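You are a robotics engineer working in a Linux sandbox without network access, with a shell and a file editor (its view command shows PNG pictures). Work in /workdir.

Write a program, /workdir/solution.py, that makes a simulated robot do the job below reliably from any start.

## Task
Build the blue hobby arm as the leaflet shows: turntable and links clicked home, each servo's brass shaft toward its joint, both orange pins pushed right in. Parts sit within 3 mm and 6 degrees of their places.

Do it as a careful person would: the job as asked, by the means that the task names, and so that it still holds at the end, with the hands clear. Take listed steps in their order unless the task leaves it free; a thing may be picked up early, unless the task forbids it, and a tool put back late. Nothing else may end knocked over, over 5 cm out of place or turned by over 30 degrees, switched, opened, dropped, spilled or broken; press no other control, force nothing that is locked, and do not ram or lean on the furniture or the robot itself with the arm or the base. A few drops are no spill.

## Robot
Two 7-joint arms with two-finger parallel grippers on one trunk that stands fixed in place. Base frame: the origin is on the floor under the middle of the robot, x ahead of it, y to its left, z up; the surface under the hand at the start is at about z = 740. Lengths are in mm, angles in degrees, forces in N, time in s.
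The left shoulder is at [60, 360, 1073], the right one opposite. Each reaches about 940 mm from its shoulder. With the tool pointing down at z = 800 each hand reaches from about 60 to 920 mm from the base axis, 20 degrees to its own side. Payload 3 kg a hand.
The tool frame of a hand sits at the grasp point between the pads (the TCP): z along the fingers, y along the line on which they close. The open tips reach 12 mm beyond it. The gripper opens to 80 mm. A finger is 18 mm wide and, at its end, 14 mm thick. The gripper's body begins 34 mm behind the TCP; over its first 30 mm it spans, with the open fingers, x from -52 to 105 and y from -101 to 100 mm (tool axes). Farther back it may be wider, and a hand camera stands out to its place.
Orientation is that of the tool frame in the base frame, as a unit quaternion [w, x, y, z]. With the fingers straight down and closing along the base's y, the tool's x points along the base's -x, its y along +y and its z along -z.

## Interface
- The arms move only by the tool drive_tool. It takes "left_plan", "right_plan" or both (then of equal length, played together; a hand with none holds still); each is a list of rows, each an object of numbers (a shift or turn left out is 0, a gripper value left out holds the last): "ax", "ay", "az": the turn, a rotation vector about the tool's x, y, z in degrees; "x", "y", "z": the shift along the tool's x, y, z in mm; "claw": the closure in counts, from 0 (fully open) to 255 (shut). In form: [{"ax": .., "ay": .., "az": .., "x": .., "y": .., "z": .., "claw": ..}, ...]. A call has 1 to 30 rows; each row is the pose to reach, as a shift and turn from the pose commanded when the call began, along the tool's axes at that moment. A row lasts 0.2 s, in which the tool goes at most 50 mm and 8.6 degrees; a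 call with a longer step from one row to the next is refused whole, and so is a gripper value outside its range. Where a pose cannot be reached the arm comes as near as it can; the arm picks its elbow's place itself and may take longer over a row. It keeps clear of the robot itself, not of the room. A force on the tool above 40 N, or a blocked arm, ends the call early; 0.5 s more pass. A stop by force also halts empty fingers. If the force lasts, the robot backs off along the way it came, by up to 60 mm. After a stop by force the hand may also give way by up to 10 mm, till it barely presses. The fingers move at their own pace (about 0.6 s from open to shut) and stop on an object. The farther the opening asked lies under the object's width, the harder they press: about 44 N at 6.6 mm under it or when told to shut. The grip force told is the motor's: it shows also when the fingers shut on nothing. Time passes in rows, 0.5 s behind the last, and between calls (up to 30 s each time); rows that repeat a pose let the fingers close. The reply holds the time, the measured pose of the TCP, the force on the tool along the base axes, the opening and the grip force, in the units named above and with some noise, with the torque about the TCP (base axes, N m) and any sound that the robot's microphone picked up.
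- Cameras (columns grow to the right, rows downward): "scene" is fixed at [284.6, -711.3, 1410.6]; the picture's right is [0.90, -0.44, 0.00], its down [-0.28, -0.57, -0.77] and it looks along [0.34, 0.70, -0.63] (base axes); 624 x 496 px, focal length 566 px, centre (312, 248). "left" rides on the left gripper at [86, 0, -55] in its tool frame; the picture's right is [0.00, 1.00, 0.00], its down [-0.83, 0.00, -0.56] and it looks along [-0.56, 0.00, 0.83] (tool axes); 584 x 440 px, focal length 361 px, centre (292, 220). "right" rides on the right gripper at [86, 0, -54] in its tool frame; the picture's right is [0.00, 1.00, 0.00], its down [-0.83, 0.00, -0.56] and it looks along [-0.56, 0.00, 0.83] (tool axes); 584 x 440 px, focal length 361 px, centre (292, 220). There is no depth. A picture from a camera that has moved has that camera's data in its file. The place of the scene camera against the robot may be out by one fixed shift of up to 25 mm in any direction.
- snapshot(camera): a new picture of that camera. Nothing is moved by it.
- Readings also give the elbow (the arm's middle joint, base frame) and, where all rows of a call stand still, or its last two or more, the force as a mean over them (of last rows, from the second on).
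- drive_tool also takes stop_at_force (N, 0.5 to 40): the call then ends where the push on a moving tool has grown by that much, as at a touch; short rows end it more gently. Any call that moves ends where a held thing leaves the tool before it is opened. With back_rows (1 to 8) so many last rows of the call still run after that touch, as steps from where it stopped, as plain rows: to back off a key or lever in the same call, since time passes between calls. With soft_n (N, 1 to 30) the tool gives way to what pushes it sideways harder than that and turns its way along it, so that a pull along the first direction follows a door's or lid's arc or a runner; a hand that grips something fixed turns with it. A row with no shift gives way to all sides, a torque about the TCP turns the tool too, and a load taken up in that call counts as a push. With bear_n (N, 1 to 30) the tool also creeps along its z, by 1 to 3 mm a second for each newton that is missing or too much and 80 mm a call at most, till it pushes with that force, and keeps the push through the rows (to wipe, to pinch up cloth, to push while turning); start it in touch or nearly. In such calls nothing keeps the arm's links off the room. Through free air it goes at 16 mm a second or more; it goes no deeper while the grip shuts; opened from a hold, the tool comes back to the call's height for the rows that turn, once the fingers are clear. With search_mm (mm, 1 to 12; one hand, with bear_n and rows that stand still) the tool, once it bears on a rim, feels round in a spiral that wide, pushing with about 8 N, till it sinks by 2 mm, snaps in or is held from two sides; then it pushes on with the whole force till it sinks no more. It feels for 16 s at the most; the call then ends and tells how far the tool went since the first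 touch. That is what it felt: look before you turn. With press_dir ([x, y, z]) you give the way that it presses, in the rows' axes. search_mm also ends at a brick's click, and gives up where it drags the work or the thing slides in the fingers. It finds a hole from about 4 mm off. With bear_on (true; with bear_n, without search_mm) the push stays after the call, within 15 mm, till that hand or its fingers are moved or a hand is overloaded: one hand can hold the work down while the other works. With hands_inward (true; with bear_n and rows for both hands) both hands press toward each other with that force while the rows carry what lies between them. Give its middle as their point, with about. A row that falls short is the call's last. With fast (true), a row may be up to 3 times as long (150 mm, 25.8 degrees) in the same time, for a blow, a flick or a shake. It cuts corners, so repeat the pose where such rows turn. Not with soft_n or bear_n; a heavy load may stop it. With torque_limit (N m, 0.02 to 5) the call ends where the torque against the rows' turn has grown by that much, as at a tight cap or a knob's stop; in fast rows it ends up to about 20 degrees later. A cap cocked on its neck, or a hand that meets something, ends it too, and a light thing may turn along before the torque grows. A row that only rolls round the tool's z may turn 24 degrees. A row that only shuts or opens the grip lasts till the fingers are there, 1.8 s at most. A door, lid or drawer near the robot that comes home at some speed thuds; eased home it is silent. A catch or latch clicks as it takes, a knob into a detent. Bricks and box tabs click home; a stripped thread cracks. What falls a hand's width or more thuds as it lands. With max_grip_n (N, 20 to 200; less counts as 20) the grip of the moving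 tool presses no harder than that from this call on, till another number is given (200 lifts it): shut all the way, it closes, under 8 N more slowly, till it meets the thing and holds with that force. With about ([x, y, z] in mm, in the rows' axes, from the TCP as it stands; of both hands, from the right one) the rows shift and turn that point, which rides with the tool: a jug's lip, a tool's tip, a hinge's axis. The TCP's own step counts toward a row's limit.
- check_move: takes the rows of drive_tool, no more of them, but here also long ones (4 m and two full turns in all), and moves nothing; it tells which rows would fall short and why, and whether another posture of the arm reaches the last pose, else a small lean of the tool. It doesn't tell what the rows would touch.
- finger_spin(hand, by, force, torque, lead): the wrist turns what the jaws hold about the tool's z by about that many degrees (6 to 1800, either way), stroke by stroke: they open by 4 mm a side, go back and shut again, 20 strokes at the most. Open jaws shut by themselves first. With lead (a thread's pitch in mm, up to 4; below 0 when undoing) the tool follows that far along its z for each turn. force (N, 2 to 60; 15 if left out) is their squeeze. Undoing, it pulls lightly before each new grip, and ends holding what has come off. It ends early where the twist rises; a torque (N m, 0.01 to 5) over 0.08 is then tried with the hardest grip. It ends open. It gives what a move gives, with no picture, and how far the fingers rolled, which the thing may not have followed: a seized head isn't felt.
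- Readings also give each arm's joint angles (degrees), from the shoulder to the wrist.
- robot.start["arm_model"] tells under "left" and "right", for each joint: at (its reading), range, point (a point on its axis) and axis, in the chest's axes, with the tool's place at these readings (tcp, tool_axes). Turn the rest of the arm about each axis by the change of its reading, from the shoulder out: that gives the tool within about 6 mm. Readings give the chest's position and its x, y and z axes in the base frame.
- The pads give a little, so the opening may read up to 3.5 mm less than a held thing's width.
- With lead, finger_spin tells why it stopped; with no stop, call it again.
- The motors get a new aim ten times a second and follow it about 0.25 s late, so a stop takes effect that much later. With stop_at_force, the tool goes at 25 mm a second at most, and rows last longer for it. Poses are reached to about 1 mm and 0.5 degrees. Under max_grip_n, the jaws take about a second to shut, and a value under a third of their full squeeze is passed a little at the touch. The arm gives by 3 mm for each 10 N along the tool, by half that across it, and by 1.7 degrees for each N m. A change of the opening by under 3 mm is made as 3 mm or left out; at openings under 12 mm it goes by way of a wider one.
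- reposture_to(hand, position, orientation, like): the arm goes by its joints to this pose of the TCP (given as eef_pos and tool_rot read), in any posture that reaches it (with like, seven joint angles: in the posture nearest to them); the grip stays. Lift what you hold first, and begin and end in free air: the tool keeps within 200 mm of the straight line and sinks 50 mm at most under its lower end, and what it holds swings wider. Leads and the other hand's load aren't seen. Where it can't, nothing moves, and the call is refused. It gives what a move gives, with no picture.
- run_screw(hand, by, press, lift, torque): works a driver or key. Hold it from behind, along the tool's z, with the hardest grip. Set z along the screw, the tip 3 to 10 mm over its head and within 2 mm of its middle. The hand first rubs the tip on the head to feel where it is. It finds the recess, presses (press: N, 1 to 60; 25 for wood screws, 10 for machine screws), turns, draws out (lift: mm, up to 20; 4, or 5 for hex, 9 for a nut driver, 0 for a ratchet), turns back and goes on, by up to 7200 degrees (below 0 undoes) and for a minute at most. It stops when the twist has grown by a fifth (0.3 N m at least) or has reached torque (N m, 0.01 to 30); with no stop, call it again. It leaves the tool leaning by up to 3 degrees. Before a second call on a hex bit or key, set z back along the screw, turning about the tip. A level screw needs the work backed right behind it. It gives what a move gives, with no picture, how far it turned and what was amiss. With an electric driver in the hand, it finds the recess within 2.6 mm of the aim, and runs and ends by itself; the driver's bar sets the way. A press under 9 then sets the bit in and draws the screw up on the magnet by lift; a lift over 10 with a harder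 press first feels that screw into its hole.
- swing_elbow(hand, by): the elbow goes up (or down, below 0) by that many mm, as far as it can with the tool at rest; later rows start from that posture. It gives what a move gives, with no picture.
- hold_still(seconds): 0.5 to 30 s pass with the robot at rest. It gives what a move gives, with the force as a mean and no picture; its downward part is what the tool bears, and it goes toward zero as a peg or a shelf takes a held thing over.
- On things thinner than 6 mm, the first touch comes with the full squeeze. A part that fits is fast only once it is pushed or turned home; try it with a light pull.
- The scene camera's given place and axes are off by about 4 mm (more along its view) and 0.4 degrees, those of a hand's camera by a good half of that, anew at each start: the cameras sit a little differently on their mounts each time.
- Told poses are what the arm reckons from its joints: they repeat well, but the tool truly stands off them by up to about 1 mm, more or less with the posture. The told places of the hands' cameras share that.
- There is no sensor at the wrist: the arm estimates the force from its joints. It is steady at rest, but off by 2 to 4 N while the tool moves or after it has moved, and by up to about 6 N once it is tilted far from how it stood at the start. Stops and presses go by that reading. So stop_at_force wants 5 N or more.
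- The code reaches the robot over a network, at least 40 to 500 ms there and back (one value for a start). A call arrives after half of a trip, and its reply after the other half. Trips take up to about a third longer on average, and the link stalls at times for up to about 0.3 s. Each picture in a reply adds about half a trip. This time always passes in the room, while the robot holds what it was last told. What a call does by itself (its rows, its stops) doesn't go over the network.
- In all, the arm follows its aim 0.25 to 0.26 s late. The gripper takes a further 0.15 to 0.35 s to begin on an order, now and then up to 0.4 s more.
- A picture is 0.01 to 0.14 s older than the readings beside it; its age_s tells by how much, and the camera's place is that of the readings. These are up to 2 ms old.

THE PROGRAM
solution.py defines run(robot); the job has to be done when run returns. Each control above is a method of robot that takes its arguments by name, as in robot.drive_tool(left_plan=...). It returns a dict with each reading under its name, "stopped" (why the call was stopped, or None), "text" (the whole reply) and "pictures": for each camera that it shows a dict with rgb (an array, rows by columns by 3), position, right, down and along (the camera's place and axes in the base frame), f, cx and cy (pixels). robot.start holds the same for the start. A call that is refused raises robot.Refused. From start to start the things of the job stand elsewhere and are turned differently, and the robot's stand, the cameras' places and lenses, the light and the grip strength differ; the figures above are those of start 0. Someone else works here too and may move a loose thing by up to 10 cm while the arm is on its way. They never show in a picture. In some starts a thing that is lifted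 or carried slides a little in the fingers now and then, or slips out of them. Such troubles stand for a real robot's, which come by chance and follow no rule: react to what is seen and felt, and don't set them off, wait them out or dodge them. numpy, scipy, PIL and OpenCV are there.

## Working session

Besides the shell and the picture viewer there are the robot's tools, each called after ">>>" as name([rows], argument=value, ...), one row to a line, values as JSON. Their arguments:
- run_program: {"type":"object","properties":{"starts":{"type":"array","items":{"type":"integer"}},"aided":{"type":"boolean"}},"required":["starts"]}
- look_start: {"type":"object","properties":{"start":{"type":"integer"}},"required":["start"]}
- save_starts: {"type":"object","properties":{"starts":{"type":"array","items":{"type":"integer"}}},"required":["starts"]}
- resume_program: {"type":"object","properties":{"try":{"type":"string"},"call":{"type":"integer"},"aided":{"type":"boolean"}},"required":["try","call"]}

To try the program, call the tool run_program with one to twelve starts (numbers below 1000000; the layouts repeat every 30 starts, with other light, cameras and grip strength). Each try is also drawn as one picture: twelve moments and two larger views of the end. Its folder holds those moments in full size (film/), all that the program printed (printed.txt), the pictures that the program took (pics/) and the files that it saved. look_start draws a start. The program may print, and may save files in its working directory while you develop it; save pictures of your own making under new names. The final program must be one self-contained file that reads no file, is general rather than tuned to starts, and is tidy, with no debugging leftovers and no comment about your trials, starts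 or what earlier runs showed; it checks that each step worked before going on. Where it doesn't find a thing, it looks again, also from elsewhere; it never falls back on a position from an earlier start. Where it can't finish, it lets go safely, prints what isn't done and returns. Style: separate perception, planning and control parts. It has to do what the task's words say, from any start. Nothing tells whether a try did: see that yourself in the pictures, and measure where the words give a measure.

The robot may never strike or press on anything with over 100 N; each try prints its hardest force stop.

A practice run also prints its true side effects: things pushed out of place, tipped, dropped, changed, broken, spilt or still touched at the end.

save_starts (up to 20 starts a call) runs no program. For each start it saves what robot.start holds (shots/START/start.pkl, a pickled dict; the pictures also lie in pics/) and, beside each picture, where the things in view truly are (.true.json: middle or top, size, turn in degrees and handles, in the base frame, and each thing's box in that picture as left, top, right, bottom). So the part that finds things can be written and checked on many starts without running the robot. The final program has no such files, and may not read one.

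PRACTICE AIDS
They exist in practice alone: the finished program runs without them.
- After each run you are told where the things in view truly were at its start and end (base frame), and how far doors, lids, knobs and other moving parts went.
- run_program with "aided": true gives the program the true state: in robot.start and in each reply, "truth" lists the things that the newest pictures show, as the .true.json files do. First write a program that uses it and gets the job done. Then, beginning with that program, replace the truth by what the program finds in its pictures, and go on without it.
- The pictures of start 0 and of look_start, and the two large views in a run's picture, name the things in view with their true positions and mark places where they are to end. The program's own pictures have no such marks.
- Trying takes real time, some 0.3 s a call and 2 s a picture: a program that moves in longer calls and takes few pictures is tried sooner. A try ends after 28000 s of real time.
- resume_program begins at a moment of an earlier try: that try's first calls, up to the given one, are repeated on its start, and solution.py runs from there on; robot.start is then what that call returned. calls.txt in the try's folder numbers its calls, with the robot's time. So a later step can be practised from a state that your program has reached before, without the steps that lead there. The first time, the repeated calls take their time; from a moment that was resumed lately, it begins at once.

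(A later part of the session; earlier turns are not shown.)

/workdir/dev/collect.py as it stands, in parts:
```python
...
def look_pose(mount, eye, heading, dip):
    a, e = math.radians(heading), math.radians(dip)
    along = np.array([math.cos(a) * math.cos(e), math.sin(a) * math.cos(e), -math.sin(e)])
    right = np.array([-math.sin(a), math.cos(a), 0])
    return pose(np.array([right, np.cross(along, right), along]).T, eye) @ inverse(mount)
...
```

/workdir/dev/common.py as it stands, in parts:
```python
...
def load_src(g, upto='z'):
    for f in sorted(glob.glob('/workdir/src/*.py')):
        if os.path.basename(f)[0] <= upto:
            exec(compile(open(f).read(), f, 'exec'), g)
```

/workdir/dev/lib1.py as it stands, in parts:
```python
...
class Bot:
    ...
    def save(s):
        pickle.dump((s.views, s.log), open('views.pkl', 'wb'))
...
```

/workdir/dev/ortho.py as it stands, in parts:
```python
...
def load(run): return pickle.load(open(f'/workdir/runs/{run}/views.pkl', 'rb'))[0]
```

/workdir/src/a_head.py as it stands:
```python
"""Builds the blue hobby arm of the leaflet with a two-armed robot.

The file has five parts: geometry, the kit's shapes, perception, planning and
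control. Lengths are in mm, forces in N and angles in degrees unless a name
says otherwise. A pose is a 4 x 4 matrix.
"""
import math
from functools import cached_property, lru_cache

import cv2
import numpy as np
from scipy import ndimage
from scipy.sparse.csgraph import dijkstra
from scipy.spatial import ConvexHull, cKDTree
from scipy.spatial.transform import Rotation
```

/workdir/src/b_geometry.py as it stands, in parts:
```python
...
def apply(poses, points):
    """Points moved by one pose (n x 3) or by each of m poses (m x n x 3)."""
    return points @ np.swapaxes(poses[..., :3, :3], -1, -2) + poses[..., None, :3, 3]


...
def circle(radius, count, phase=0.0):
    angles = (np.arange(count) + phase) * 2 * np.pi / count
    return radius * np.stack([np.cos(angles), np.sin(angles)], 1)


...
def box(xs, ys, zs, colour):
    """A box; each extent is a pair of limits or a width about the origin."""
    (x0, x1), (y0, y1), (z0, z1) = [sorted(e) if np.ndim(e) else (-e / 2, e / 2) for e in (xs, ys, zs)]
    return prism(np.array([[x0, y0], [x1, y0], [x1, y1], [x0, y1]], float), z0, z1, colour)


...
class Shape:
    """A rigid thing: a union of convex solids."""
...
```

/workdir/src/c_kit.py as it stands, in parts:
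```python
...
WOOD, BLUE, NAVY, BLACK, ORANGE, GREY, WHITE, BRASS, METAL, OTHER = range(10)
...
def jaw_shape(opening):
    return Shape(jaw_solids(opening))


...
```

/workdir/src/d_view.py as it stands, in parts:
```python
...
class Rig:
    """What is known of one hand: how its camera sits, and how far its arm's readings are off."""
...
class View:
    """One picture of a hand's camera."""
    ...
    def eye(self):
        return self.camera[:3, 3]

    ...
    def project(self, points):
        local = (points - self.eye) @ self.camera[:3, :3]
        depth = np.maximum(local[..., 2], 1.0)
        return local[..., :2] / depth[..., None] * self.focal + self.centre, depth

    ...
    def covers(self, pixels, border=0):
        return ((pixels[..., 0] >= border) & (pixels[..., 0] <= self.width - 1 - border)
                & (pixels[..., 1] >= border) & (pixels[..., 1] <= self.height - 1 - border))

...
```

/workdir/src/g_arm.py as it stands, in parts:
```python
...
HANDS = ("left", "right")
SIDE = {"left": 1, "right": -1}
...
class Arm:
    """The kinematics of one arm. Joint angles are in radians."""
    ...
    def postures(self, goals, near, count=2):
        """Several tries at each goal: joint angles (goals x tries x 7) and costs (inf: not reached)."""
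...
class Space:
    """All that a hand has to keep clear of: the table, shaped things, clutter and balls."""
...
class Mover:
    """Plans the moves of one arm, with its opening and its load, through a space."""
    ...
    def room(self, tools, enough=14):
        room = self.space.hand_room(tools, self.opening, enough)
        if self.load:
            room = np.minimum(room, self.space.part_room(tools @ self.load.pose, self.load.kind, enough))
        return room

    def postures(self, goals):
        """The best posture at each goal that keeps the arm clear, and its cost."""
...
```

```bash
cd /workdir && cat src/d_view.py src/g_arm.py dev/common.py dev/collect.py dev/ssheet.py
```

```text
# ============================================================ PERCEPTION

GAMMA = 2.2


def told_camera(picture):
    """The pose of a picture's camera: x right, y down, z along."""
    axes = np.array([picture["right"], picture["down"], picture["along"]]).T
    return pose(Rotation.from_matrix(axes).as_matrix(), picture["position"])


class Rig:
    """What is known of one hand: how its camera sits, and how far its arm's readings are off."""

    def __init__(self, told_mount):
        self.told_mount, self.mount, self.offset = told_mount, told_mount.copy(), np.zeros(3)

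    def true_tool(self, told):
        return shift(-self.offset) @ told


class View:
    """One picture of a hand's camera."""

    def __init__(self, picture, rig, opening):
        self.rgb, self.focal, self.rig, self.opening = picture["rgb"], picture["f"], rig, opening
        self.centre = np.array([picture["cx"], picture["cy"]]) - 0.5
        self.height, self.width = self.rgb.shape[:2]
        self.told_tool = told_camera(picture) @ inverse(rig.told_mount)
        self.settle()

    def settle(self):
        """Takes over the rig's latest calibration."""
        self.tool = self.rig.true_tool(self.told_tool)
        self.camera = self.tool @ self.rig.mount

    @property
    def eye(self):
        return self.camera[:3, 3]

    @cached_property
    def light(self):
        """The smoothed picture in linear light, where edges lie at their true places."""
        return cv2.GaussianBlur((self.rgb.astype(np.float32) / 255) ** GAMMA, (0, 0), 0.7)

    def project(self, points):
        local = (points - self.eye) @ self.camera[:3, :3]
        depth = np.maximum(local[..., 2], 1.0)
        return local[..., :2] / depth[..., None] * self.focal + self.centre, depth

    def rays(self, pixels):
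        flat = (pixels - self.centre) / self.focal
        return np.concatenate([flat, np.ones(flat.shape[:-1] + (1,))], -1) @ self.camera[:3, :3].T

    def covers(self, pixels, border=0):
        return ((pixels[..., 0] >= border) & (pixels[..., 0] <= self.width - 1 - border)
                & (pixels[..., 1] >= border) & (pixels[..., 1] <= self.height - 1 - border))

    def across(self, points, tangents):
        """Pixels of points on lines, the lines' normals in the picture, and how
        a point's shift in space moves it along that normal (pixels per mm)."""
        pixels, depth = self.project(points)
        along = unit(self.project(points + 0.1 * tangents)[0] - pixels)
        normals = np.stack([-along[:, 1], along[:, 0]], 1)
        tilt = -(normals * (pixels - self.centre)).sum(1)
        gain = np.column_stack([normals * self.focal, tilt]) / depth[:, None]
        return pixels, normals, gain @ self.camera[:3, :3].T

    def edges_near(self, pixels, normals, reach):
        """Offset along each normal of the likeliest edge, and its contrast per pixel."""
        steps = np.arange(-reach - 1, reach + 1.01, 0.5)
        along = np.stack([normals[:, 1], -normals[:, 0]], 1)
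        line = pixels[:, None] + normals[:, None] * steps[:, None]
        profile = sum(cv2.remap(self.light, (line + side * along[:, None]).astype(np.float32), None,
                                cv2.INTER_LINEAR, borderMode=cv2.BORDER_REPLICATE) for side in (-1.2, 0, 1.2)) / 3
        slope = np.linalg.norm(profile[:, 2:] - profile[:, :-2], axis=2)
        levels = 255 * profile ** (1 / GAMMA)
        contrast = np.linalg.norm(levels[:, 3:-1] - levels[:, 1:-3], axis=2)
        before, here, after = slope[:, :-2], slope[:, 1:-1], slope[:, 2:]
        places = steps[2:-2]
        merit = np.where((here >= before) & (here > after), np.sqrt(contrast) * np.exp(-(places / reach) ** 2), 0)
        rows, best = np.arange(len(pixels)), merit.argmax(1)
        before, here, after = before[rows, best], here[rows, best], after[rows, best]
        fine = 0.25 * (before - after) / np.minimum(before - 2 * here + after, -1e-9)
        return places[best] + np.clip(fine, -0.5, 0.5), np.where(merit[rows, best] > 0, contrast[rows, best], 0)


# ============================================================== PLANNING

HANDS = ("left", "right")
SIDE = {"left": 1, "right": -1}
DOWNWARD = np.diag([-1.0, 1.0, -1.0])


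def other(hand):
    return "left" if hand == "right" else "right"


class Arm:
    """The kinematics of one arm. Joint angles are in radians."""

    BALL_RADII = np.array([95, 85, 75, 75, 75, 70, 65, 65, 65, 62, 55, 55, 52], float)

    def __init__(self, start, hand):
        model, chest = start["arm_model"][hand], np.array(start["chest position"])
        self.home = np.radians(model["at"])
        self.low, self.high = np.radians(model["range"]).T
        self.high[5] = min(self.high[5], math.radians(140))
        self.points, self.axes = np.array(model["point"]) + chest, unit(model["axis"])
        self.tool = pose(Rotation.from_matrix(np.array(model["tool_axes"]).T).as_matrix(), model["tcp"] + chest)
        self.skews = np.cross(np.eye(3), self.axes[:, None])
        self.samples, self.sample_tools = self.sample_postures()
        self.index = cKDTree(self.features(self.sample_tools))

    def forward(self, joints):
        """The tool's poses, and a point and the axis of every joint."""
        turns = np.atleast_2d(joints) - self.home
        count = len(turns)
        spin, place = np.broadcast_to(np.eye(3), (count, 3, 3)), np.zeros((count, 3))
        points, axes = np.empty((count, 7, 3)), np.empty((count, 7, 3))
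        for i, skew in enumerate(self.skews):
            points[:, i], axes[:, i] = spin @ self.points[i] + place, spin @ self.axes[i]
            angle = turns[:, i, None, None]
            spin = spin @ (np.eye(3) + np.sin(angle) * skew + (1 - np.cos(angle)) * (skew @ skew))
            place = points[:, i] - spin @ self.points[i]
        moves = np.tile(np.eye(4), (count, 1, 1))
        moves[:, :3, :3], moves[:, :3, 3] = spin, place
        return moves @ self.tool, points, axes

    def balls(self, joints):
        """The centres of balls that cover the links up to the wrist."""
        tools, points, axes = self.forward(joints)
        shoulder, upper, elbow, wrist = points[:, 0], points[:, 2], points[:, 3], points[:, 5]
        centres = [shoulder - 170 * Z, shoulder]
        centres += [shoulder + share * (upper - shoulder) for share in (0.4, 0.8)]
        centres += [elbow + share * (wrist - elbow) for share in (0, 0.2, 0.4, 0.6, 0.8, 1)]
        centres += [wrist + side * axes[:, 5] for side in (-65, 65)]
        return np.stack(centres + [(wrist + tools[:, :3, 3] - 207 * tools[:, :3, 2]) / 2], 1)

    def sample_postures(self):
        """Postures with the elbow up and the hand over the table, as seeds for solve."""
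        reach = np.radians([[-95, -60, -75, 30, -150, -25, 0], [95, 85, 75, 165, 150, 130, 0]])
        joints = np.random.default_rng(0).uniform(*reach, (60000, 7))
        tools = self.forward(joints)[0]
        inside = ((tools[:, :3, 3] > (200, -700, TABLE - 40)) & (tools[:, :3, 3] < (1000, 700, TABLE + 520))).all(1)
        keep = inside & (tools[:, 2, 2] < 0.6)
        return joints[keep], tools[keep]

    @staticmethod
    def features(tools):
        return np.hstack([tools[:, :3, 3] / 250, tools[:, :3, 2]])

    def strain(self, joints):
        """How awkward postures are: near a limit, stretched out or with the elbow swung out."""
        share = (2 * joints - self.low - self.high) / (self.high - self.low)
        stretch = np.maximum(math.radians(60) - joints[..., 3], 0)
        return 1.5 * (share ** 8).sum(-1) + 0.3 * joints[..., 2] ** 2 + 0.08 * joints[..., 4] ** 2 + 3 * stretch ** 2

    def solve(self, goals, seeds, ease=True, margin=6):
        """Joint angles that reach the goals, and whether they do."""
        joints = np.broadcast_to(seeds, (len(goals), 7)).copy()
        low, high = self.low + math.radians(margin), self.high - math.radians(margin)
        for rounds_left in range(26 if ease else 12, -1, -1):
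            tools, points, axes = self.forward(joints)
            spin = Rotation.from_matrix(goals[:, :3, :3] @ np.swapaxes(tools[:, :3, :3], 1, 2)).as_rotvec()
            error = np.hstack([(goals[:, :3, 3] - tools[:, :3, 3]) / 300, spin])
            size = np.linalg.norm(error, axis=1)
            if not rounds_left:
                return joints, size < 0.003
            error *= np.minimum(1, 0.5 / (size + 1e-9))[:, None]
            rates = np.concatenate([np.cross(axes, tools[:, None, :3, 3] - points) / 300, axes], 2)
            pull = np.zeros_like(joints)
            if ease and rounds_left > 5:
                pull = -0.5 * ((2 * joints - low - high) / (high - low)) ** 7 - joints * (0, 0, 0.12, 0, 0.03, 0, 0)
            jacobian = np.swapaxes(rates, 1, 2)
            wanted = error[..., None] - jacobian @ pull[..., None]
            step = pull + (rates @ np.linalg.solve(jacobian @ rates + 3e-4 * np.eye(6), wanted))[..., 0]
            joints = np.clip(joints + step, low, high)

    def postures(self, goals, near, count=2):
        """Several tries at each goal: joint angles (goals x tries x 7) and costs (inf: not reached)."""
        nearest = self.index.query(self.features(goals), count)[1]
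        seeds, tools = self.samples[nearest], self.sample_tools[nearest]
        across = np.swapaxes(tools[..., :3, :2], -1, -2) @ goals[:, None, :3, :1]
        roll = np.arctan2(across[..., 1, 0], across[..., 0, 0]) * np.sign(self.axes[6] @ self.tool[:3, 2])
        middle = (self.low[6] + self.high[6]) / 2
        seeds[..., 6] = (roll - middle + np.pi) % (2 * np.pi) + middle - np.pi
        seeds = np.concatenate([seeds, np.tile(near, (len(goals), 1, 1))], 1)
        joints, reached = self.solve(np.repeat(goals, count + 1, 0), seeds.reshape(-1, 7))
        cost = np.where(reached, self.strain(joints) + 0.04 * np.abs(joints - near).sum(1), np.inf)
        return joints.reshape(len(goals), -1, 7), cost.reshape(len(goals), -1)


class Space:
    """All that a hand has to keep clear of: the table, shaped things, clutter and balls."""

    def __init__(self, bodies, clutter, balls=()):
        self.bodies, self.clutter, self.balls = bodies, clutter, balls

    def gaps(self, frames, points, limit):
        """How far the points, carried by each of the frames, are from anything."""
        middle = (points.min(0) + points.max(0)) / 2
        reach = np.linalg.norm(points - middle, axis=1).max() + limit
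        centres = apply(frames, middle[None])[:, 0]
        placed_points = apply(frames.astype(np.float32), points)
        gaps = np.minimum(np.minimum(placed_points[..., 2] - TABLE, self.clutter.gap(placed_points)), limit)
        for shape, where in self.bodies:
            local = apply(inverse(where), centres)
            near = np.linalg.norm(local - np.clip(local, shape.low, shape.high), axis=1) < reach
            if near.any():
                local = apply((inverse(where) @ frames[near]).astype(np.float32), points)
                gaps[near] = np.minimum(gaps[near], shape.gap(local, limit))
        for centre, radius in self.balls:
            near = np.linalg.norm(centres - centre, axis=1) < reach + radius
            gaps[near] = np.minimum(gaps[near], np.linalg.norm(placed_points[near] - centre, axis=2) - radius)
        return gaps

    def hand_room(self, tools, opening, enough=8):
        """The spare room round a hand at each pose; below 0 it touches something."""
        points, needs = hand_points(round(opening))
        batches = np.array_split(tools, len(tools) // 150 + 1)
        return np.concatenate([(self.gaps(batch, points, enough + 8) - needs).min(1) for batch in batches])

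    def part_room(self, poses, kind, enough=8):
        points = np.vstack([kind.skin[0][::3], kind.shape.creases[0][::3]]).astype(np.float32)
        return self.gaps(poses, points, enough).min(1)

    def arm_room(self, arm, joints):
        centres = arm.balls(joints)[:, 4:].reshape(-1, 3).astype(np.float32)
        gaps = self.gaps(np.eye(4)[None], centres, 110)[0].reshape(-1, len(Arm.BALL_RADII) - 4)
        return (gaps - Arm.BALL_RADII[4:]).min(1) - 10


class Mover:
    """Plans the moves of one arm, with its opening and its load, through a space."""

    def __init__(self, arm, space, joints, opening, load=None):
        self.arm, self.space, self.joints, self.opening, self.load = arm, space, joints, opening, load

    def room(self, tools, enough=14):
        room = self.space.hand_room(tools, self.opening, enough)
        if self.load:
            room = np.minimum(room, self.space.part_room(tools @ self.load.pose, self.load.kind, enough))
        return room

    def postures(self, goals):
        """The best posture at each goal that keeps the arm clear, and its cost."""
        joints, costs = self.arm.postures(goals, self.joints)
        reached = np.isfinite(costs)
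        if reached.any():
            costs[reached] += np.where(self.space.arm_room(self.arm, joints[reached]) < 0, np.inf, 0)
        best = np.arange(len(goals)), costs.argmin(1)
        return joints[best], costs[best]

    def is_free(self, start, end):
        """Whether the joints can turn straight from one posture to another. Close to its
        ends, the way needs no more room than they have."""
        length = np.abs(end - start) @ (700, 700, 550, 550, 330, 300, 130)
        shares = np.linspace(0, 1, int(length / 22) + 3)
        joints = start + (end - start) * shares[:, None]
        room = np.minimum(self.room(self.arm.forward(joints)[0]), self.space.arm_room(self.arm, joints) + 10)
        allowed = np.minimum(room[0] + 0.05 * length * shares, room[-1] + 0.05 * length * (1 - shares)) - 0.5
        return bool((room >= np.minimum(allowed, 12)).all())

    def by_ways(self, joints):
        """Postures near one with the hand raised or drawn back."""
        tool = self.arm.forward(joints)[0][0]
        back = unit(self.arm.points[0] - tool[:3, 3]) * (1, 1, 0)
        offsets = [70 * Z, 150 * Z, 240 * Z + 60 * back, 100 * Z + 140 * back, 40 * Z - 80 * tool[:3, 2],
                   280 * Z + 200 * back]
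        goals = np.array([shift(offset) @ tool for offset in offsets])
        found, reached = self.arm.solve(goals, joints, margin=2)
        return [*found[reached], np.concatenate([self.arm.home[:4], joints[4:]]),
                np.concatenate([self.arm.home[:6], joints[6:]])]

    def path(self, goal):
        """Postures that lead to the goal through free air, or None."""
        if self.is_free(self.joints, goal):
            return [goal]
        vias = np.array(self.by_ways(self.joints) + self.by_ways(goal) + [self.arm.home])
        clear = (self.room(self.arm.forward(vias)[0]) > 12) & (self.space.arm_room(self.arm, vias) > 2)
        nodes = np.vstack([self.joints, goal, vias[clear]])
        lengths = np.abs(nodes[:, None] - nodes) @ (2, 2, 1, 1.5, 0.5, 0.5, 0.3) + 0.5
        lengths[0, 1] = lengths[1, 0] = np.inf
        checked = set()
        while True:
            before = dijkstra(lengths, indices=0, return_predecessors=True)[1]
            if before[1] < 0:
                return None
            route = [1]
            while route[0]:
                route.insert(0, before[route[0]])
            for a, b in zip(route, route[1:]):
                if (a, b) not in checked and not self.is_free(nodes[a], nodes[b]):
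                    lengths[a, b] = lengths[b, a] = np.inf
                    break
                checked.add((a, b))
            else:
                return list(nodes[route[1:]])

    def stages(self, start, end):
        """The way between two postures, cut so that the tool goes nearly straight in each stage."""
        track = self.arm.forward(np.linspace(start, end, 17))[0][:, :3, 3]
        aside = np.linalg.norm(track - np.linspace(track[0], track[-1], 17), axis=1).max()
        if aside < 110 and track[:, 2].min() > min(track[0, 2], track[-1, 2]) - 30:
            return [end]
        middle = (start + end) / 2
        return self.stages(start, middle) + self.stages(middle, end)
import sys, glob, pickle, os, time
sys.path.insert(0, '/workdir/dev')
from sheet import sheet, label
import numpy as np
np.set_printoptions(precision=2, suppress=True, linewidth=200)
def load_src(g, upto='z'):
    for f in sorted(glob.glob('/workdir/src/*.py')):
        if os.path.basename(f)[0] <= upto:
            exec(compile(open(f).read(), f, 'exec'), g)

import pickle
def look_pose(mount, eye, heading, dip):
    a, e = math.radians(heading), math.radians(dip)
    along = np.array([math.cos(a) * math.cos(e), math.sin(a) * math.cos(e), -math.sin(e)])
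    right = np.array([-math.sin(a), math.cos(a), 0])
    return pose(np.array([right, np.cross(along, right), along]).T, eye) @ inverse(mount)
class NoClutter:
    def gap(self, p): return np.full(p.shape[:-1], 999, np.float32)
SURVEY = {"right": [(380, -60, 0, 64), (380, -330, 0, 64), (500, -520, 90, 58), (740, -430, 100, 58), (770, -260, 180, 66), (560, -130, -90, 66)],
          "left": [(380, 180, 0, 64), (500, 360, -90, 58), (740, 260, -100, 58), (780, -70, -90, 62), (770, 40, 180, 66), (560, -40, 90, 66)]}
def run(robot):
    st = robot.start; last = [st]
    arms = {h: Arm(st, h) for h in HANDS}
    def tool(h):
        w, x, y, z = last[0][h + '_tool_rot']
        return pose(Rotation.from_quat([x, y, z, w]).as_matrix(), last[0][h + '_eef_pos'])
    mounts = {h: inverse(tool(h)) @ told_camera(st['pictures'][h]) for h in HANDS}
    truth = {t['name']: t for t in st['truth']}
    c = np.array(truth['finger stand']['centre']) + [55, 270, 5]
    bodies = [(Shape(box((c[0] + 190, 1200), 2000, (740, 1005), OTHER)), np.eye(4)), (Shape(box((0, 1200), 2000, (740, 875), OTHER)), np.eye(4))]
    def go(h, T):
        q = np.radians(last[0][h + '_joint angles']); o = other(h)
        qo = np.radians(last[0][o + '_joint angles'])
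        sp = Space(bodies + [(hand_shape(80), tool(o))], NoClutter(), list(zip(arms[o].balls(qo)[0], Arm.BALL_RADII)))
        m = Mover(arms[h], sp, q, 80)
        g, cost = m.postures(T[None])
        if not np.isfinite(cost[0]) or m.room(T[None])[0] < 5: return False
        path = m.path(g[0])
        if path is None: return False
        for b in path:
            for s in m.stages(q, b):
                P = arms[h].forward(s)[0][0]; x, y, z, w = Rotation.from_matrix(P[:3, :3]).as_quat().tolist()
                last[0] = robot.reposture_to(hand=h, position=P[:3, 3].tolist(), orientation=[w, x, y, z], like=np.degrees(s).tolist())
                if last[0]['stopped']: print(last[0]['stopped'])
            q = b
        return True
    out = []; seen = list(st['truth'])
    def snap(h, name):
        r = robot.snapshot(camera=h); out.append((name, h, r['pictures'][h])); seen.extend(r.get('truth') or [])
    park = {h: pose(DOWNWARD, (330, 580 * SIDE[h], 1130)) for h in HANDS}
    go('left', park['left'])
    for h in ('right', 'left'):
        for x, y, az, el in SURVEY[h]:
            if go(h, look_pose(mounts[h], (x, y, 1110), az, el)): snap(h, 'survey')
            else: print('skip', h, x, y)
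        for az, el, d in [(0, 56, 260), (60, 50, 280), (140, 65, 240), (-70, 56, 260)]:
            az *= -SIDE[h]; a, e = math.radians(az), math.radians(el)
            if go(h, look_pose(mounts[h], c - d * np.array([math.cos(a) * math.cos(e), math.sin(a) * math.cos(e), -math.sin(e)]), az, el)): snap(h, 'cal')
            else: print('skip cal', h, az)
        go(h, park[h])
    pickle.dump(dict(mounts=mounts, views=out, truth=seen, start=st), open('survey.pkl', 'wb'))
from common import *
d=pickle.load(open(sys.argv[1]+'/survey.pkl','rb'))
ims=[label(p['rgb'][::-1,::-1].copy(),f'{i} {n} {h}') for i,(n,h,p) in enumerate(d['views']) if n=='survey']
import cv2
sheet([cv2.resize(i,None,fx=.8,fy=.8,interpolation=cv2.INTER_AREA) for i in ims],4,'/workdir/m.png')
```

```bash
cd /workdir && cd dev && python ssheet.py ../runs/010_start2 && cat sheet.py && cat ../shots/2/pics/*scene*.true.json | head -c 1500; ls ../shots/2/pics
```

```text
import pickle, sys, numpy as np, cv2
from PIL import Image
def sheet(ims, cols, path):
    h = max(i.shape[0] for i in ims); w = max(i.shape[1] for i in ims)
    rows = (len(ims) + cols - 1) // cols
    out = np.zeros((rows * h, cols * w, 3), np.uint8)
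    for k, im in enumerate(ims):
        out[k // cols * h:k // cols * h + im.shape[0], k % cols * w:k % cols * w + im.shape[1]] = im
    Image.fromarray(out).save(path)
def label(im, t):
    im = np.ascontiguousarray(im); cv2.putText(im, str(t), (4, 16), 0, 0.55, (0, 0, 0), 3); cv2.putText(im, str(t), (4, 16), 0, 0.55, (255, 255, 0), 1); return im
if __name__ == '__main__':
    views = pickle.load(open(sys.argv[1] + '/views.pkl', 'rb'))[0]
    pre = sys.argv[2].split(','); half = int(sys.argv[3]); cols = int(sys.argv[4]) if len(sys.argv) > 4 else 4
    ims = []
    for k, v in enumerate(views):
        if any(v['name'].startswith(p) for p in pre):
            im = v['rgb'][max(0, 220 - half):220 + half, max(0, 292 - half):292 + half][::-1, ::-1]
            sc = (1900 // cols) / im.shape[1]
            im = (255 * (im / 255.) ** 0.75).astype(np.uint8)
            ims.append(label(cv2.resize(im, None, fx=sc, fy=sc, interpolation=cv2.INTER_CUBIC), f"{k} {v['name']}"))
    sheet(ims, cols, sys.argv[5] if len(sys.argv) > 5 else '/workdir/m.png')
{"time_s": 0.0, "things": [{"name": "base motor", "centre": [674.0, 278.0, 755.0], "size": [28.0, 28.0, 30.0], "yaw": 89.0, "tilt": 0, "foot_top_z": [740.0, 770.0], "box": [284, 194, 297, 206]}, {"name": "ring bearing", "centre": [607.0, 220.0, 745.0], "size": [58.0, 58.0, 10.0], "yaw": -90.0, "tilt": 0, "foot_top_z": [740.0, 750.0], "box": [256, 213, 284, 235]}, {"name": "large servo", "centre": [767.0, 144.0, 760.0], "size": [20.0, 34.0, 40.0], "yaw": 14.0, "tilt": 0, "foot_top_z": [740.0, 780.0], "box": [345, 210, 364, 237]}, {"name": "small servo", "centre": [524.0, 27.0, 752.0], "size": [12.0, 23.0, 24.0], "yaw": -10.0, "tilt": 0, "foot_top_z": [740.0, 764.0], "box": [255, 286, 264, 303]}, {"name": "gripper palm", "centre": [548.0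, -277.0, 756.0], "size": [44.0, 60.0, 37.0], "yaw": 4.0, "tilt": 15, "foot_top_z": [732.0, 779.0], "box": [318, 404, 354, 442]}, {"name": "gripper finger", "centre": [566.0, 74.0, 749.0], "size": [55.0, 13.0, 26.0], "yaw": 142.0, "tilt": 12, "foot_top_z": [731.0, 767.0], "box": [258, 267, 287, 280]}, {"name": "gripper finger", "centre": [549.0, -98.0, 749.0], "size": [55.0, 13.0, 26.0], "yaw": -156.0, "tilt": 12, "foot_top_z": [731.0, 767.0], "box": [282, 325, 309, 353]}, {"name": "joint pin", "centre": [644.0, -24.0, 748.0], "size": [16.0, 16.0, 41.0], "yaw": -75.0, "tilt": 90, "foot_top_z": [740.0, 756.0], "box": [318, 293, 339, 307]}, {"name": "joint pin", "centre": [582.0, 12.0, 748.0], "size": [16.0, 16.0, 41.0], "yaw": -60.0, "tilt": 90, 000_left.json
000_left.png
000_left.true.json
000_right.json
000_right.png
000_right.true.json
000_scene.json
000_scene.png
000_scene.true.json
```

View /workdir/m.png

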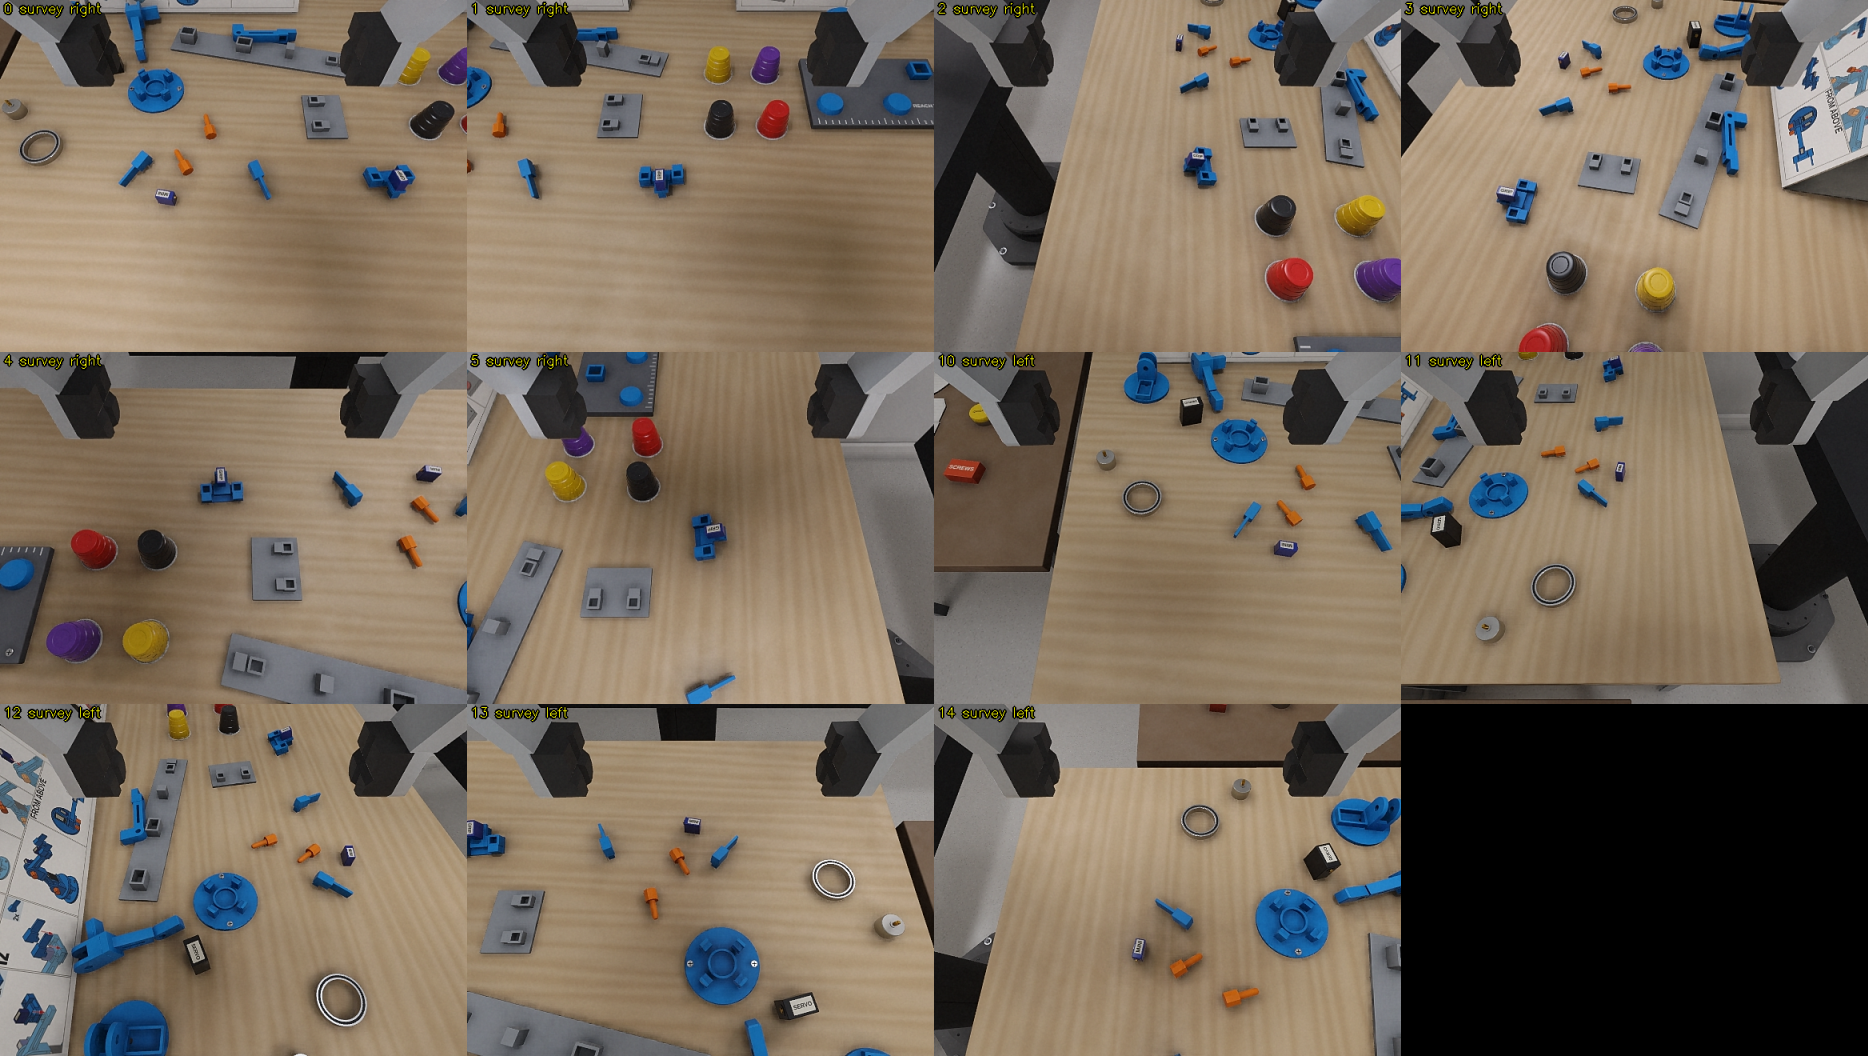

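View /workdir/start0/pics/000_scene.png

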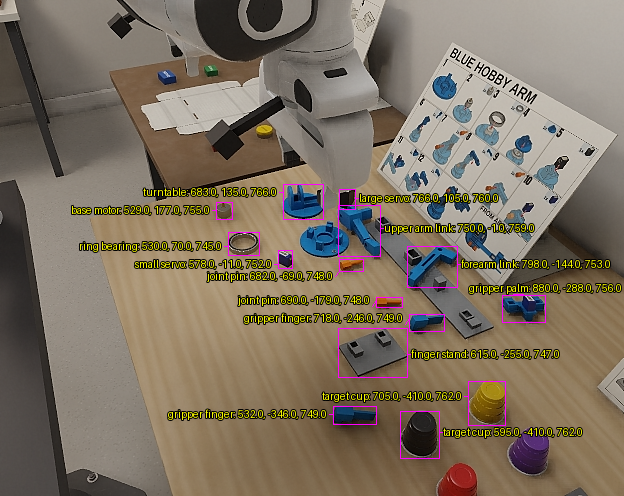

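```bash
cd /workdir/dev && cat > t6.py <<'E'
from common import *
import json
import cv2
img=np.full((900,1000,3),255,np.uint8)
col={'base motor':(128,128,128),'ring bearing':(0,0,0),'large servo':(90,0,90),'small servo':(200,0,200),'gripper palm':(0,160,160),'gripper finger':(0,200,0),'joint pin':(255,120,0),'turntable':(0,0,255),'upper arm link':(255,0,0),'forearm link':(160,100,0),'link stand':(200,200,200),'finger stand':(200,200,200),'target cup':(230,230,0),'hobby arm leaflet':(0,0,0)}
R={}
for s in range(30):
    T={}
    for f in glob.glob(f'../shots/{s}/pics/*.true.json'):
        for t in json.load(open(f))['things']: T[(t['name'],tuple(t['centre']))]=t
    fs=[t for t in T.values() if t['name']=='finger stand'][0]
    c=np.array(fs['centre'][:2])+[55,270]
    for t in T.values():
        d=np.array(t['centre'][:2])-c
        R.setdefault(t['name'],[]).append(d)
        cv2.circle(img,(int(400-d[1]),int(400-d[0])),5,col.get(t['name'],(0,0,0)),-1)
    R.setdefault('base',[]).append(c)
for n,v in R.items():
    v=np.array(v); print(n,len(v),v.min(0),v.max(0),np.median(v,0))
cv2.circle(img,(400,400),46,(0,0,255),2)
from PIL import Image; Image.fromarray(img).save('../m.png')
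E
python t6.py
```

```text
base motor 30 [-213. -188.] [152. 213.] [-85.   88.5]
ring bearing 30 [-301. -114.] [ 69. 198.] [-129.5   86.5]
large servo 30 [-62.  31.] [199. 233.] [98.  93.5]
small servo 30 [-231. -159.] [54. 68.] [-97.5 -50. ]
gripper palm 30 [-214. -397.] [210. 151.] [  42.  -305.5]
gripper finger 60 [-311. -361.] [210.  84.] [ -65.  -154.5]
joint pin 60 [-211. -207.] [155.  31.] [ -93.  -118.5]
turntable 30 [-166.  118.] [221. 231.] [ 26.5 171.5]
upper arm link 30 [ 51. -72.] [242.  46.] [117.   -7.5]
forearm link 30 [  32. -274.] [266. -63.] [ 121.  -168.5]
finger stand 30 [ -55. -270.] [ -55. -270.] [ -55. -270.]
target cup 43 [-128. -505.] [ 147. -379.] [ -75. -425.]
screw pack 20 [-65. 430.] [-65. 430.] [-65. 430.]
base 30 [508. -92.] [723. 115.] [620.  15.]
link stand 10 [  88. -182.] [ 227. -143.] [ 115. -150.]
grease tin 11 [ 55. 435.] [ 55. 435.] [ 55. 435.]
white spares box right front ear 4 [-101.  538.] [-101.  538.] [-101.  538.]
hobby arm leaflet 2 [298. -86.] [298. -32.] [298. -59.]
```

View /workdir/m.png

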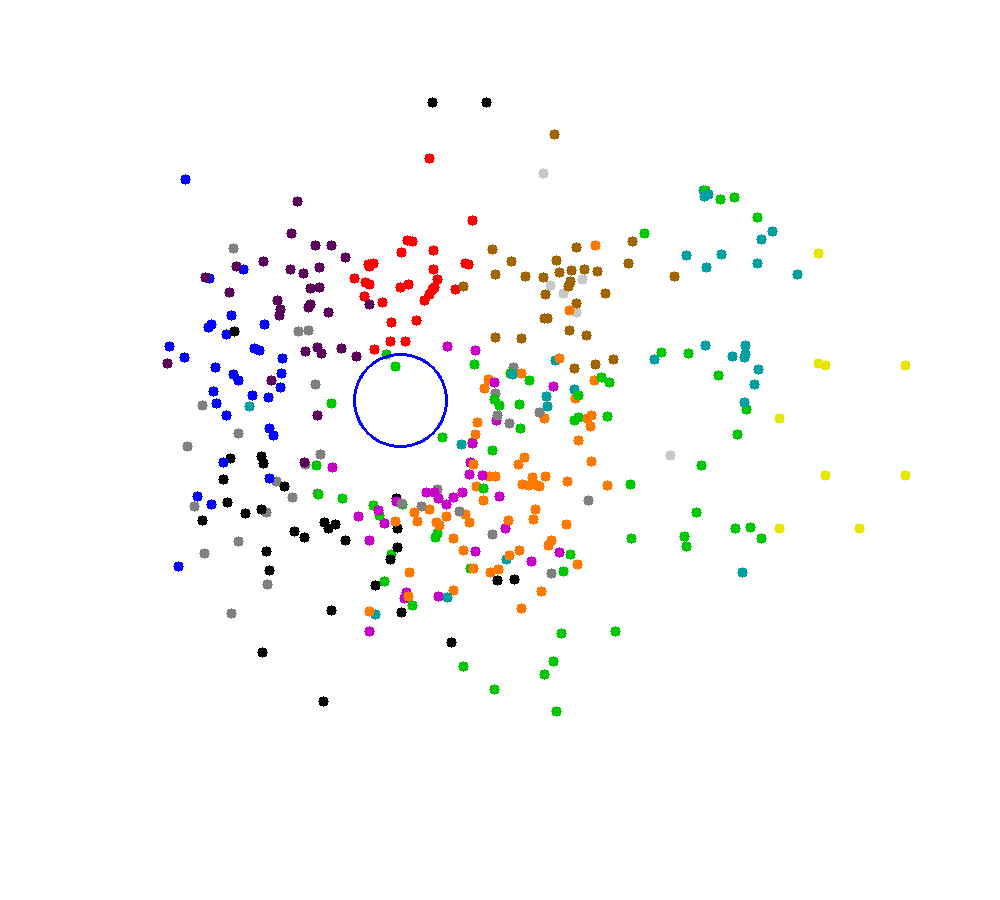

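```bash
cd /workdir/dev && cat > t7.py <<'E'
from common import *
load_src(globals())
exec(open('collect.py').read().split('class NoClutter')[0])
d=pickle.load(open('../runs/010_start2/survey.pkl','rb')); st=d['start']; mounts=d['mounts']
arms={h:Arm(st,h) for h in HANDS}
rig=Rig(mounts['left']); v=View(d['views'][10][2],rig,80)
mask=np.ones((440,584),np.uint8)
for s in jaw_shape(80).solids:
    px=v.project(apply(v.tool,np.vstack([s.bottom,s.top])))[0]
    cv2.fillConvexPoly(mask,cv2.convexHull(px.astype(np.int32)),0)
gx,gy=np.meshgrid(np.arange(320,921,30),np.arange(-470,321,30)); P=np.stack([gx,gy,gx*0+760],-1).reshape(-1,3).astype(float)
wt=np.where(P[:,0]<420,0.4,1.0)
bodies = [(Shape(box((800, 1200), 2000, (740, 1005), OTHER)), np.eye(4)), (Shape(box((0, 1200), 2000, (740, 890), OTHER)), np.eye(4))]
class NoClutter:
    def gap(self, p): return np.full(p.shape[:-1], 999, np.float32)
C=[]
for h in HANDS:
    sp=Space(bodies,NoClutter()); m=Mover(arms[h],sp,arms[h].home,80)
    c=[(x,y*SIDE[h],az*SIDE[h],dip) for x in (340,440,540,640,720,780) for y in (-80,20,120,220,320,420,520) for az in (0,-45,-90,-135,180,90,45) for dip in (56,68)]
    T=np.array([look_pose(mounts[h],(x,y,1110),az,dip) for x,y,az,dip in c])
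    q,cost=m.postures(T); ok=(cost<1.3)&(m.room(T)>10)
    for k in np.flatnonzero(ok):
        v.camera=T[k]@mounts[h]; px,dep=v.project(P); i=px.astype(int)
        vis=v.covers(px,15)&(mask[np.clip(i[:,1],0,439),np.clip(i[:,0],0,583)]>0)
        r=P-v.eye; L=np.linalg.norm(r,axis=1); r/=L[:,None]
        C.append((h,c[k],(np.eye(3)-r[:,:,None]*r[:,None])*(vis*(400/L)**2)[:,None,None],vis))
print(len(C))
A=np.array([c[2] for c in C]); sel=[]
def val(M): return (np.log(np.linalg.det(M+0.15*np.eye(3)))*wt).sum(-1)
for it in range(42):
    if len(sel)==14: sel.pop(0)
    M=A[sel].sum(0); s=val(M+A)
    for h in HANDS:
        if sum(C[k][0]==h for k in sel)>=7: s[[c[0]==h for c in C]]=-1e9
    sel.append(int(s.argmax()))
for k in sorted(sel): print(C[k][:2])
print(sum(C[k][3].astype(int) for k in sel).reshape(gx.shape).T[::-2,::-1])
E
python t7.py
```

```text
981
('left', (340, -80, 0, 56))
('left', (340, 220, -45, 56))
('left', (640, 320, -90, 56))
('left', (640, 420, -90, 56))
('left', (720, 220, -90, 56))
('left', (720, 220, -90, 56))
('left', (720, 320, -90, 56))
('right', (340, -220, 0, 56))
('right', (540, -520, 90, 56))
('right', (640, -420, 90, 56))
('right', (720, -320, 90, 56))
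('right', (720, -520, 90, 56))
('right', (720, -520, 90, 56))
('right', (780, -120, 135, 56))
[[ 1  4  5  3  6 10 10  9 10  9  9 12 12 12 11 11 10  9  9 10  8  7  7  7  5  5  4]
 [ 3  5  5  8 10 12 12 11 10 10  9 11 11 12 12 12 12 12 13 12 11  8  8  8  5  5  5]
 [ 4  7  8  7 10 13 14 12 11 12 12 13 13 12 12 13 13 13 13 13 12  9  9  9  7  5  5]
 [ 4  7  8  8 10 14 14 14 14 14 14 14 14 14 14 13 13 13 13 13 12 11 11 10  7  7  7]
 [ 3  8  8  8 10 13 14 14 14 14 14 14 14 14 14 14 14 13 13 13 12 11 11 11  8  7  6]
 [ 4  7  8  8 10 13 13 14 14 14 14 14 14 14 14 14 14 14 14 13 12 11 11 11  8  7  7]
 [ 4  7  7  8 10 13 13 13 14 14 14 14 14 14 14 14 14 14 14 13 12 11 10 10  6  6  6]
 [ 4  7  7  7  9 12 12 12 14 14 14 12 12 12 11 13 13 12 11 10  9 10 10  9  6  6  6]
 [ 2  5  5  5  5 10  8  8 11 12 12 12 12 12 11 13 13 10  9  8  7  7  7  7  3  4  4]
 [ 2  3  3  5  4  6  7  7  7  8  8  9 10 12 11 11 10 10 10  6  6  5  4  5  3  2  3]
 [ 1  2  1  1  3  5  5  5  5  4  7  7  6  6  5  5  4  5  4  4  3  1  1  2  1  1  1]]
```

```bash
cd /workdir && python - <<'E'
s=open('dev/collect.py').read()
a=s.index('SURVEY = '); b=s.index('def run')
s=s[:a]+'''SURVEY = {"right": [(340, -240, 0, 56), (540, -200, 0, 62), (520, -520, 90, 56), (740, -480, 90, 56), (770, -160, 135, 56), (700, -260, 180, 64), (600, -60, -90, 60)],
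          "left": [(340, -40, 0, 56), (340, 240, -45, 56), (560, 120, 0, 62), (560, 400, -90, 56), (740, 300, -90, 56), (720, 60, 180, 64), (660, -60, 90, 60)]}
'''+s[b:]
open('dev/collect.py','w').write(s)
E
cat src/a_head.py src/b_geometry.py src/c_kit.py src/d_view.py src/g_arm.py dev/collect.py > solution.py
```

```text
(no output)
```

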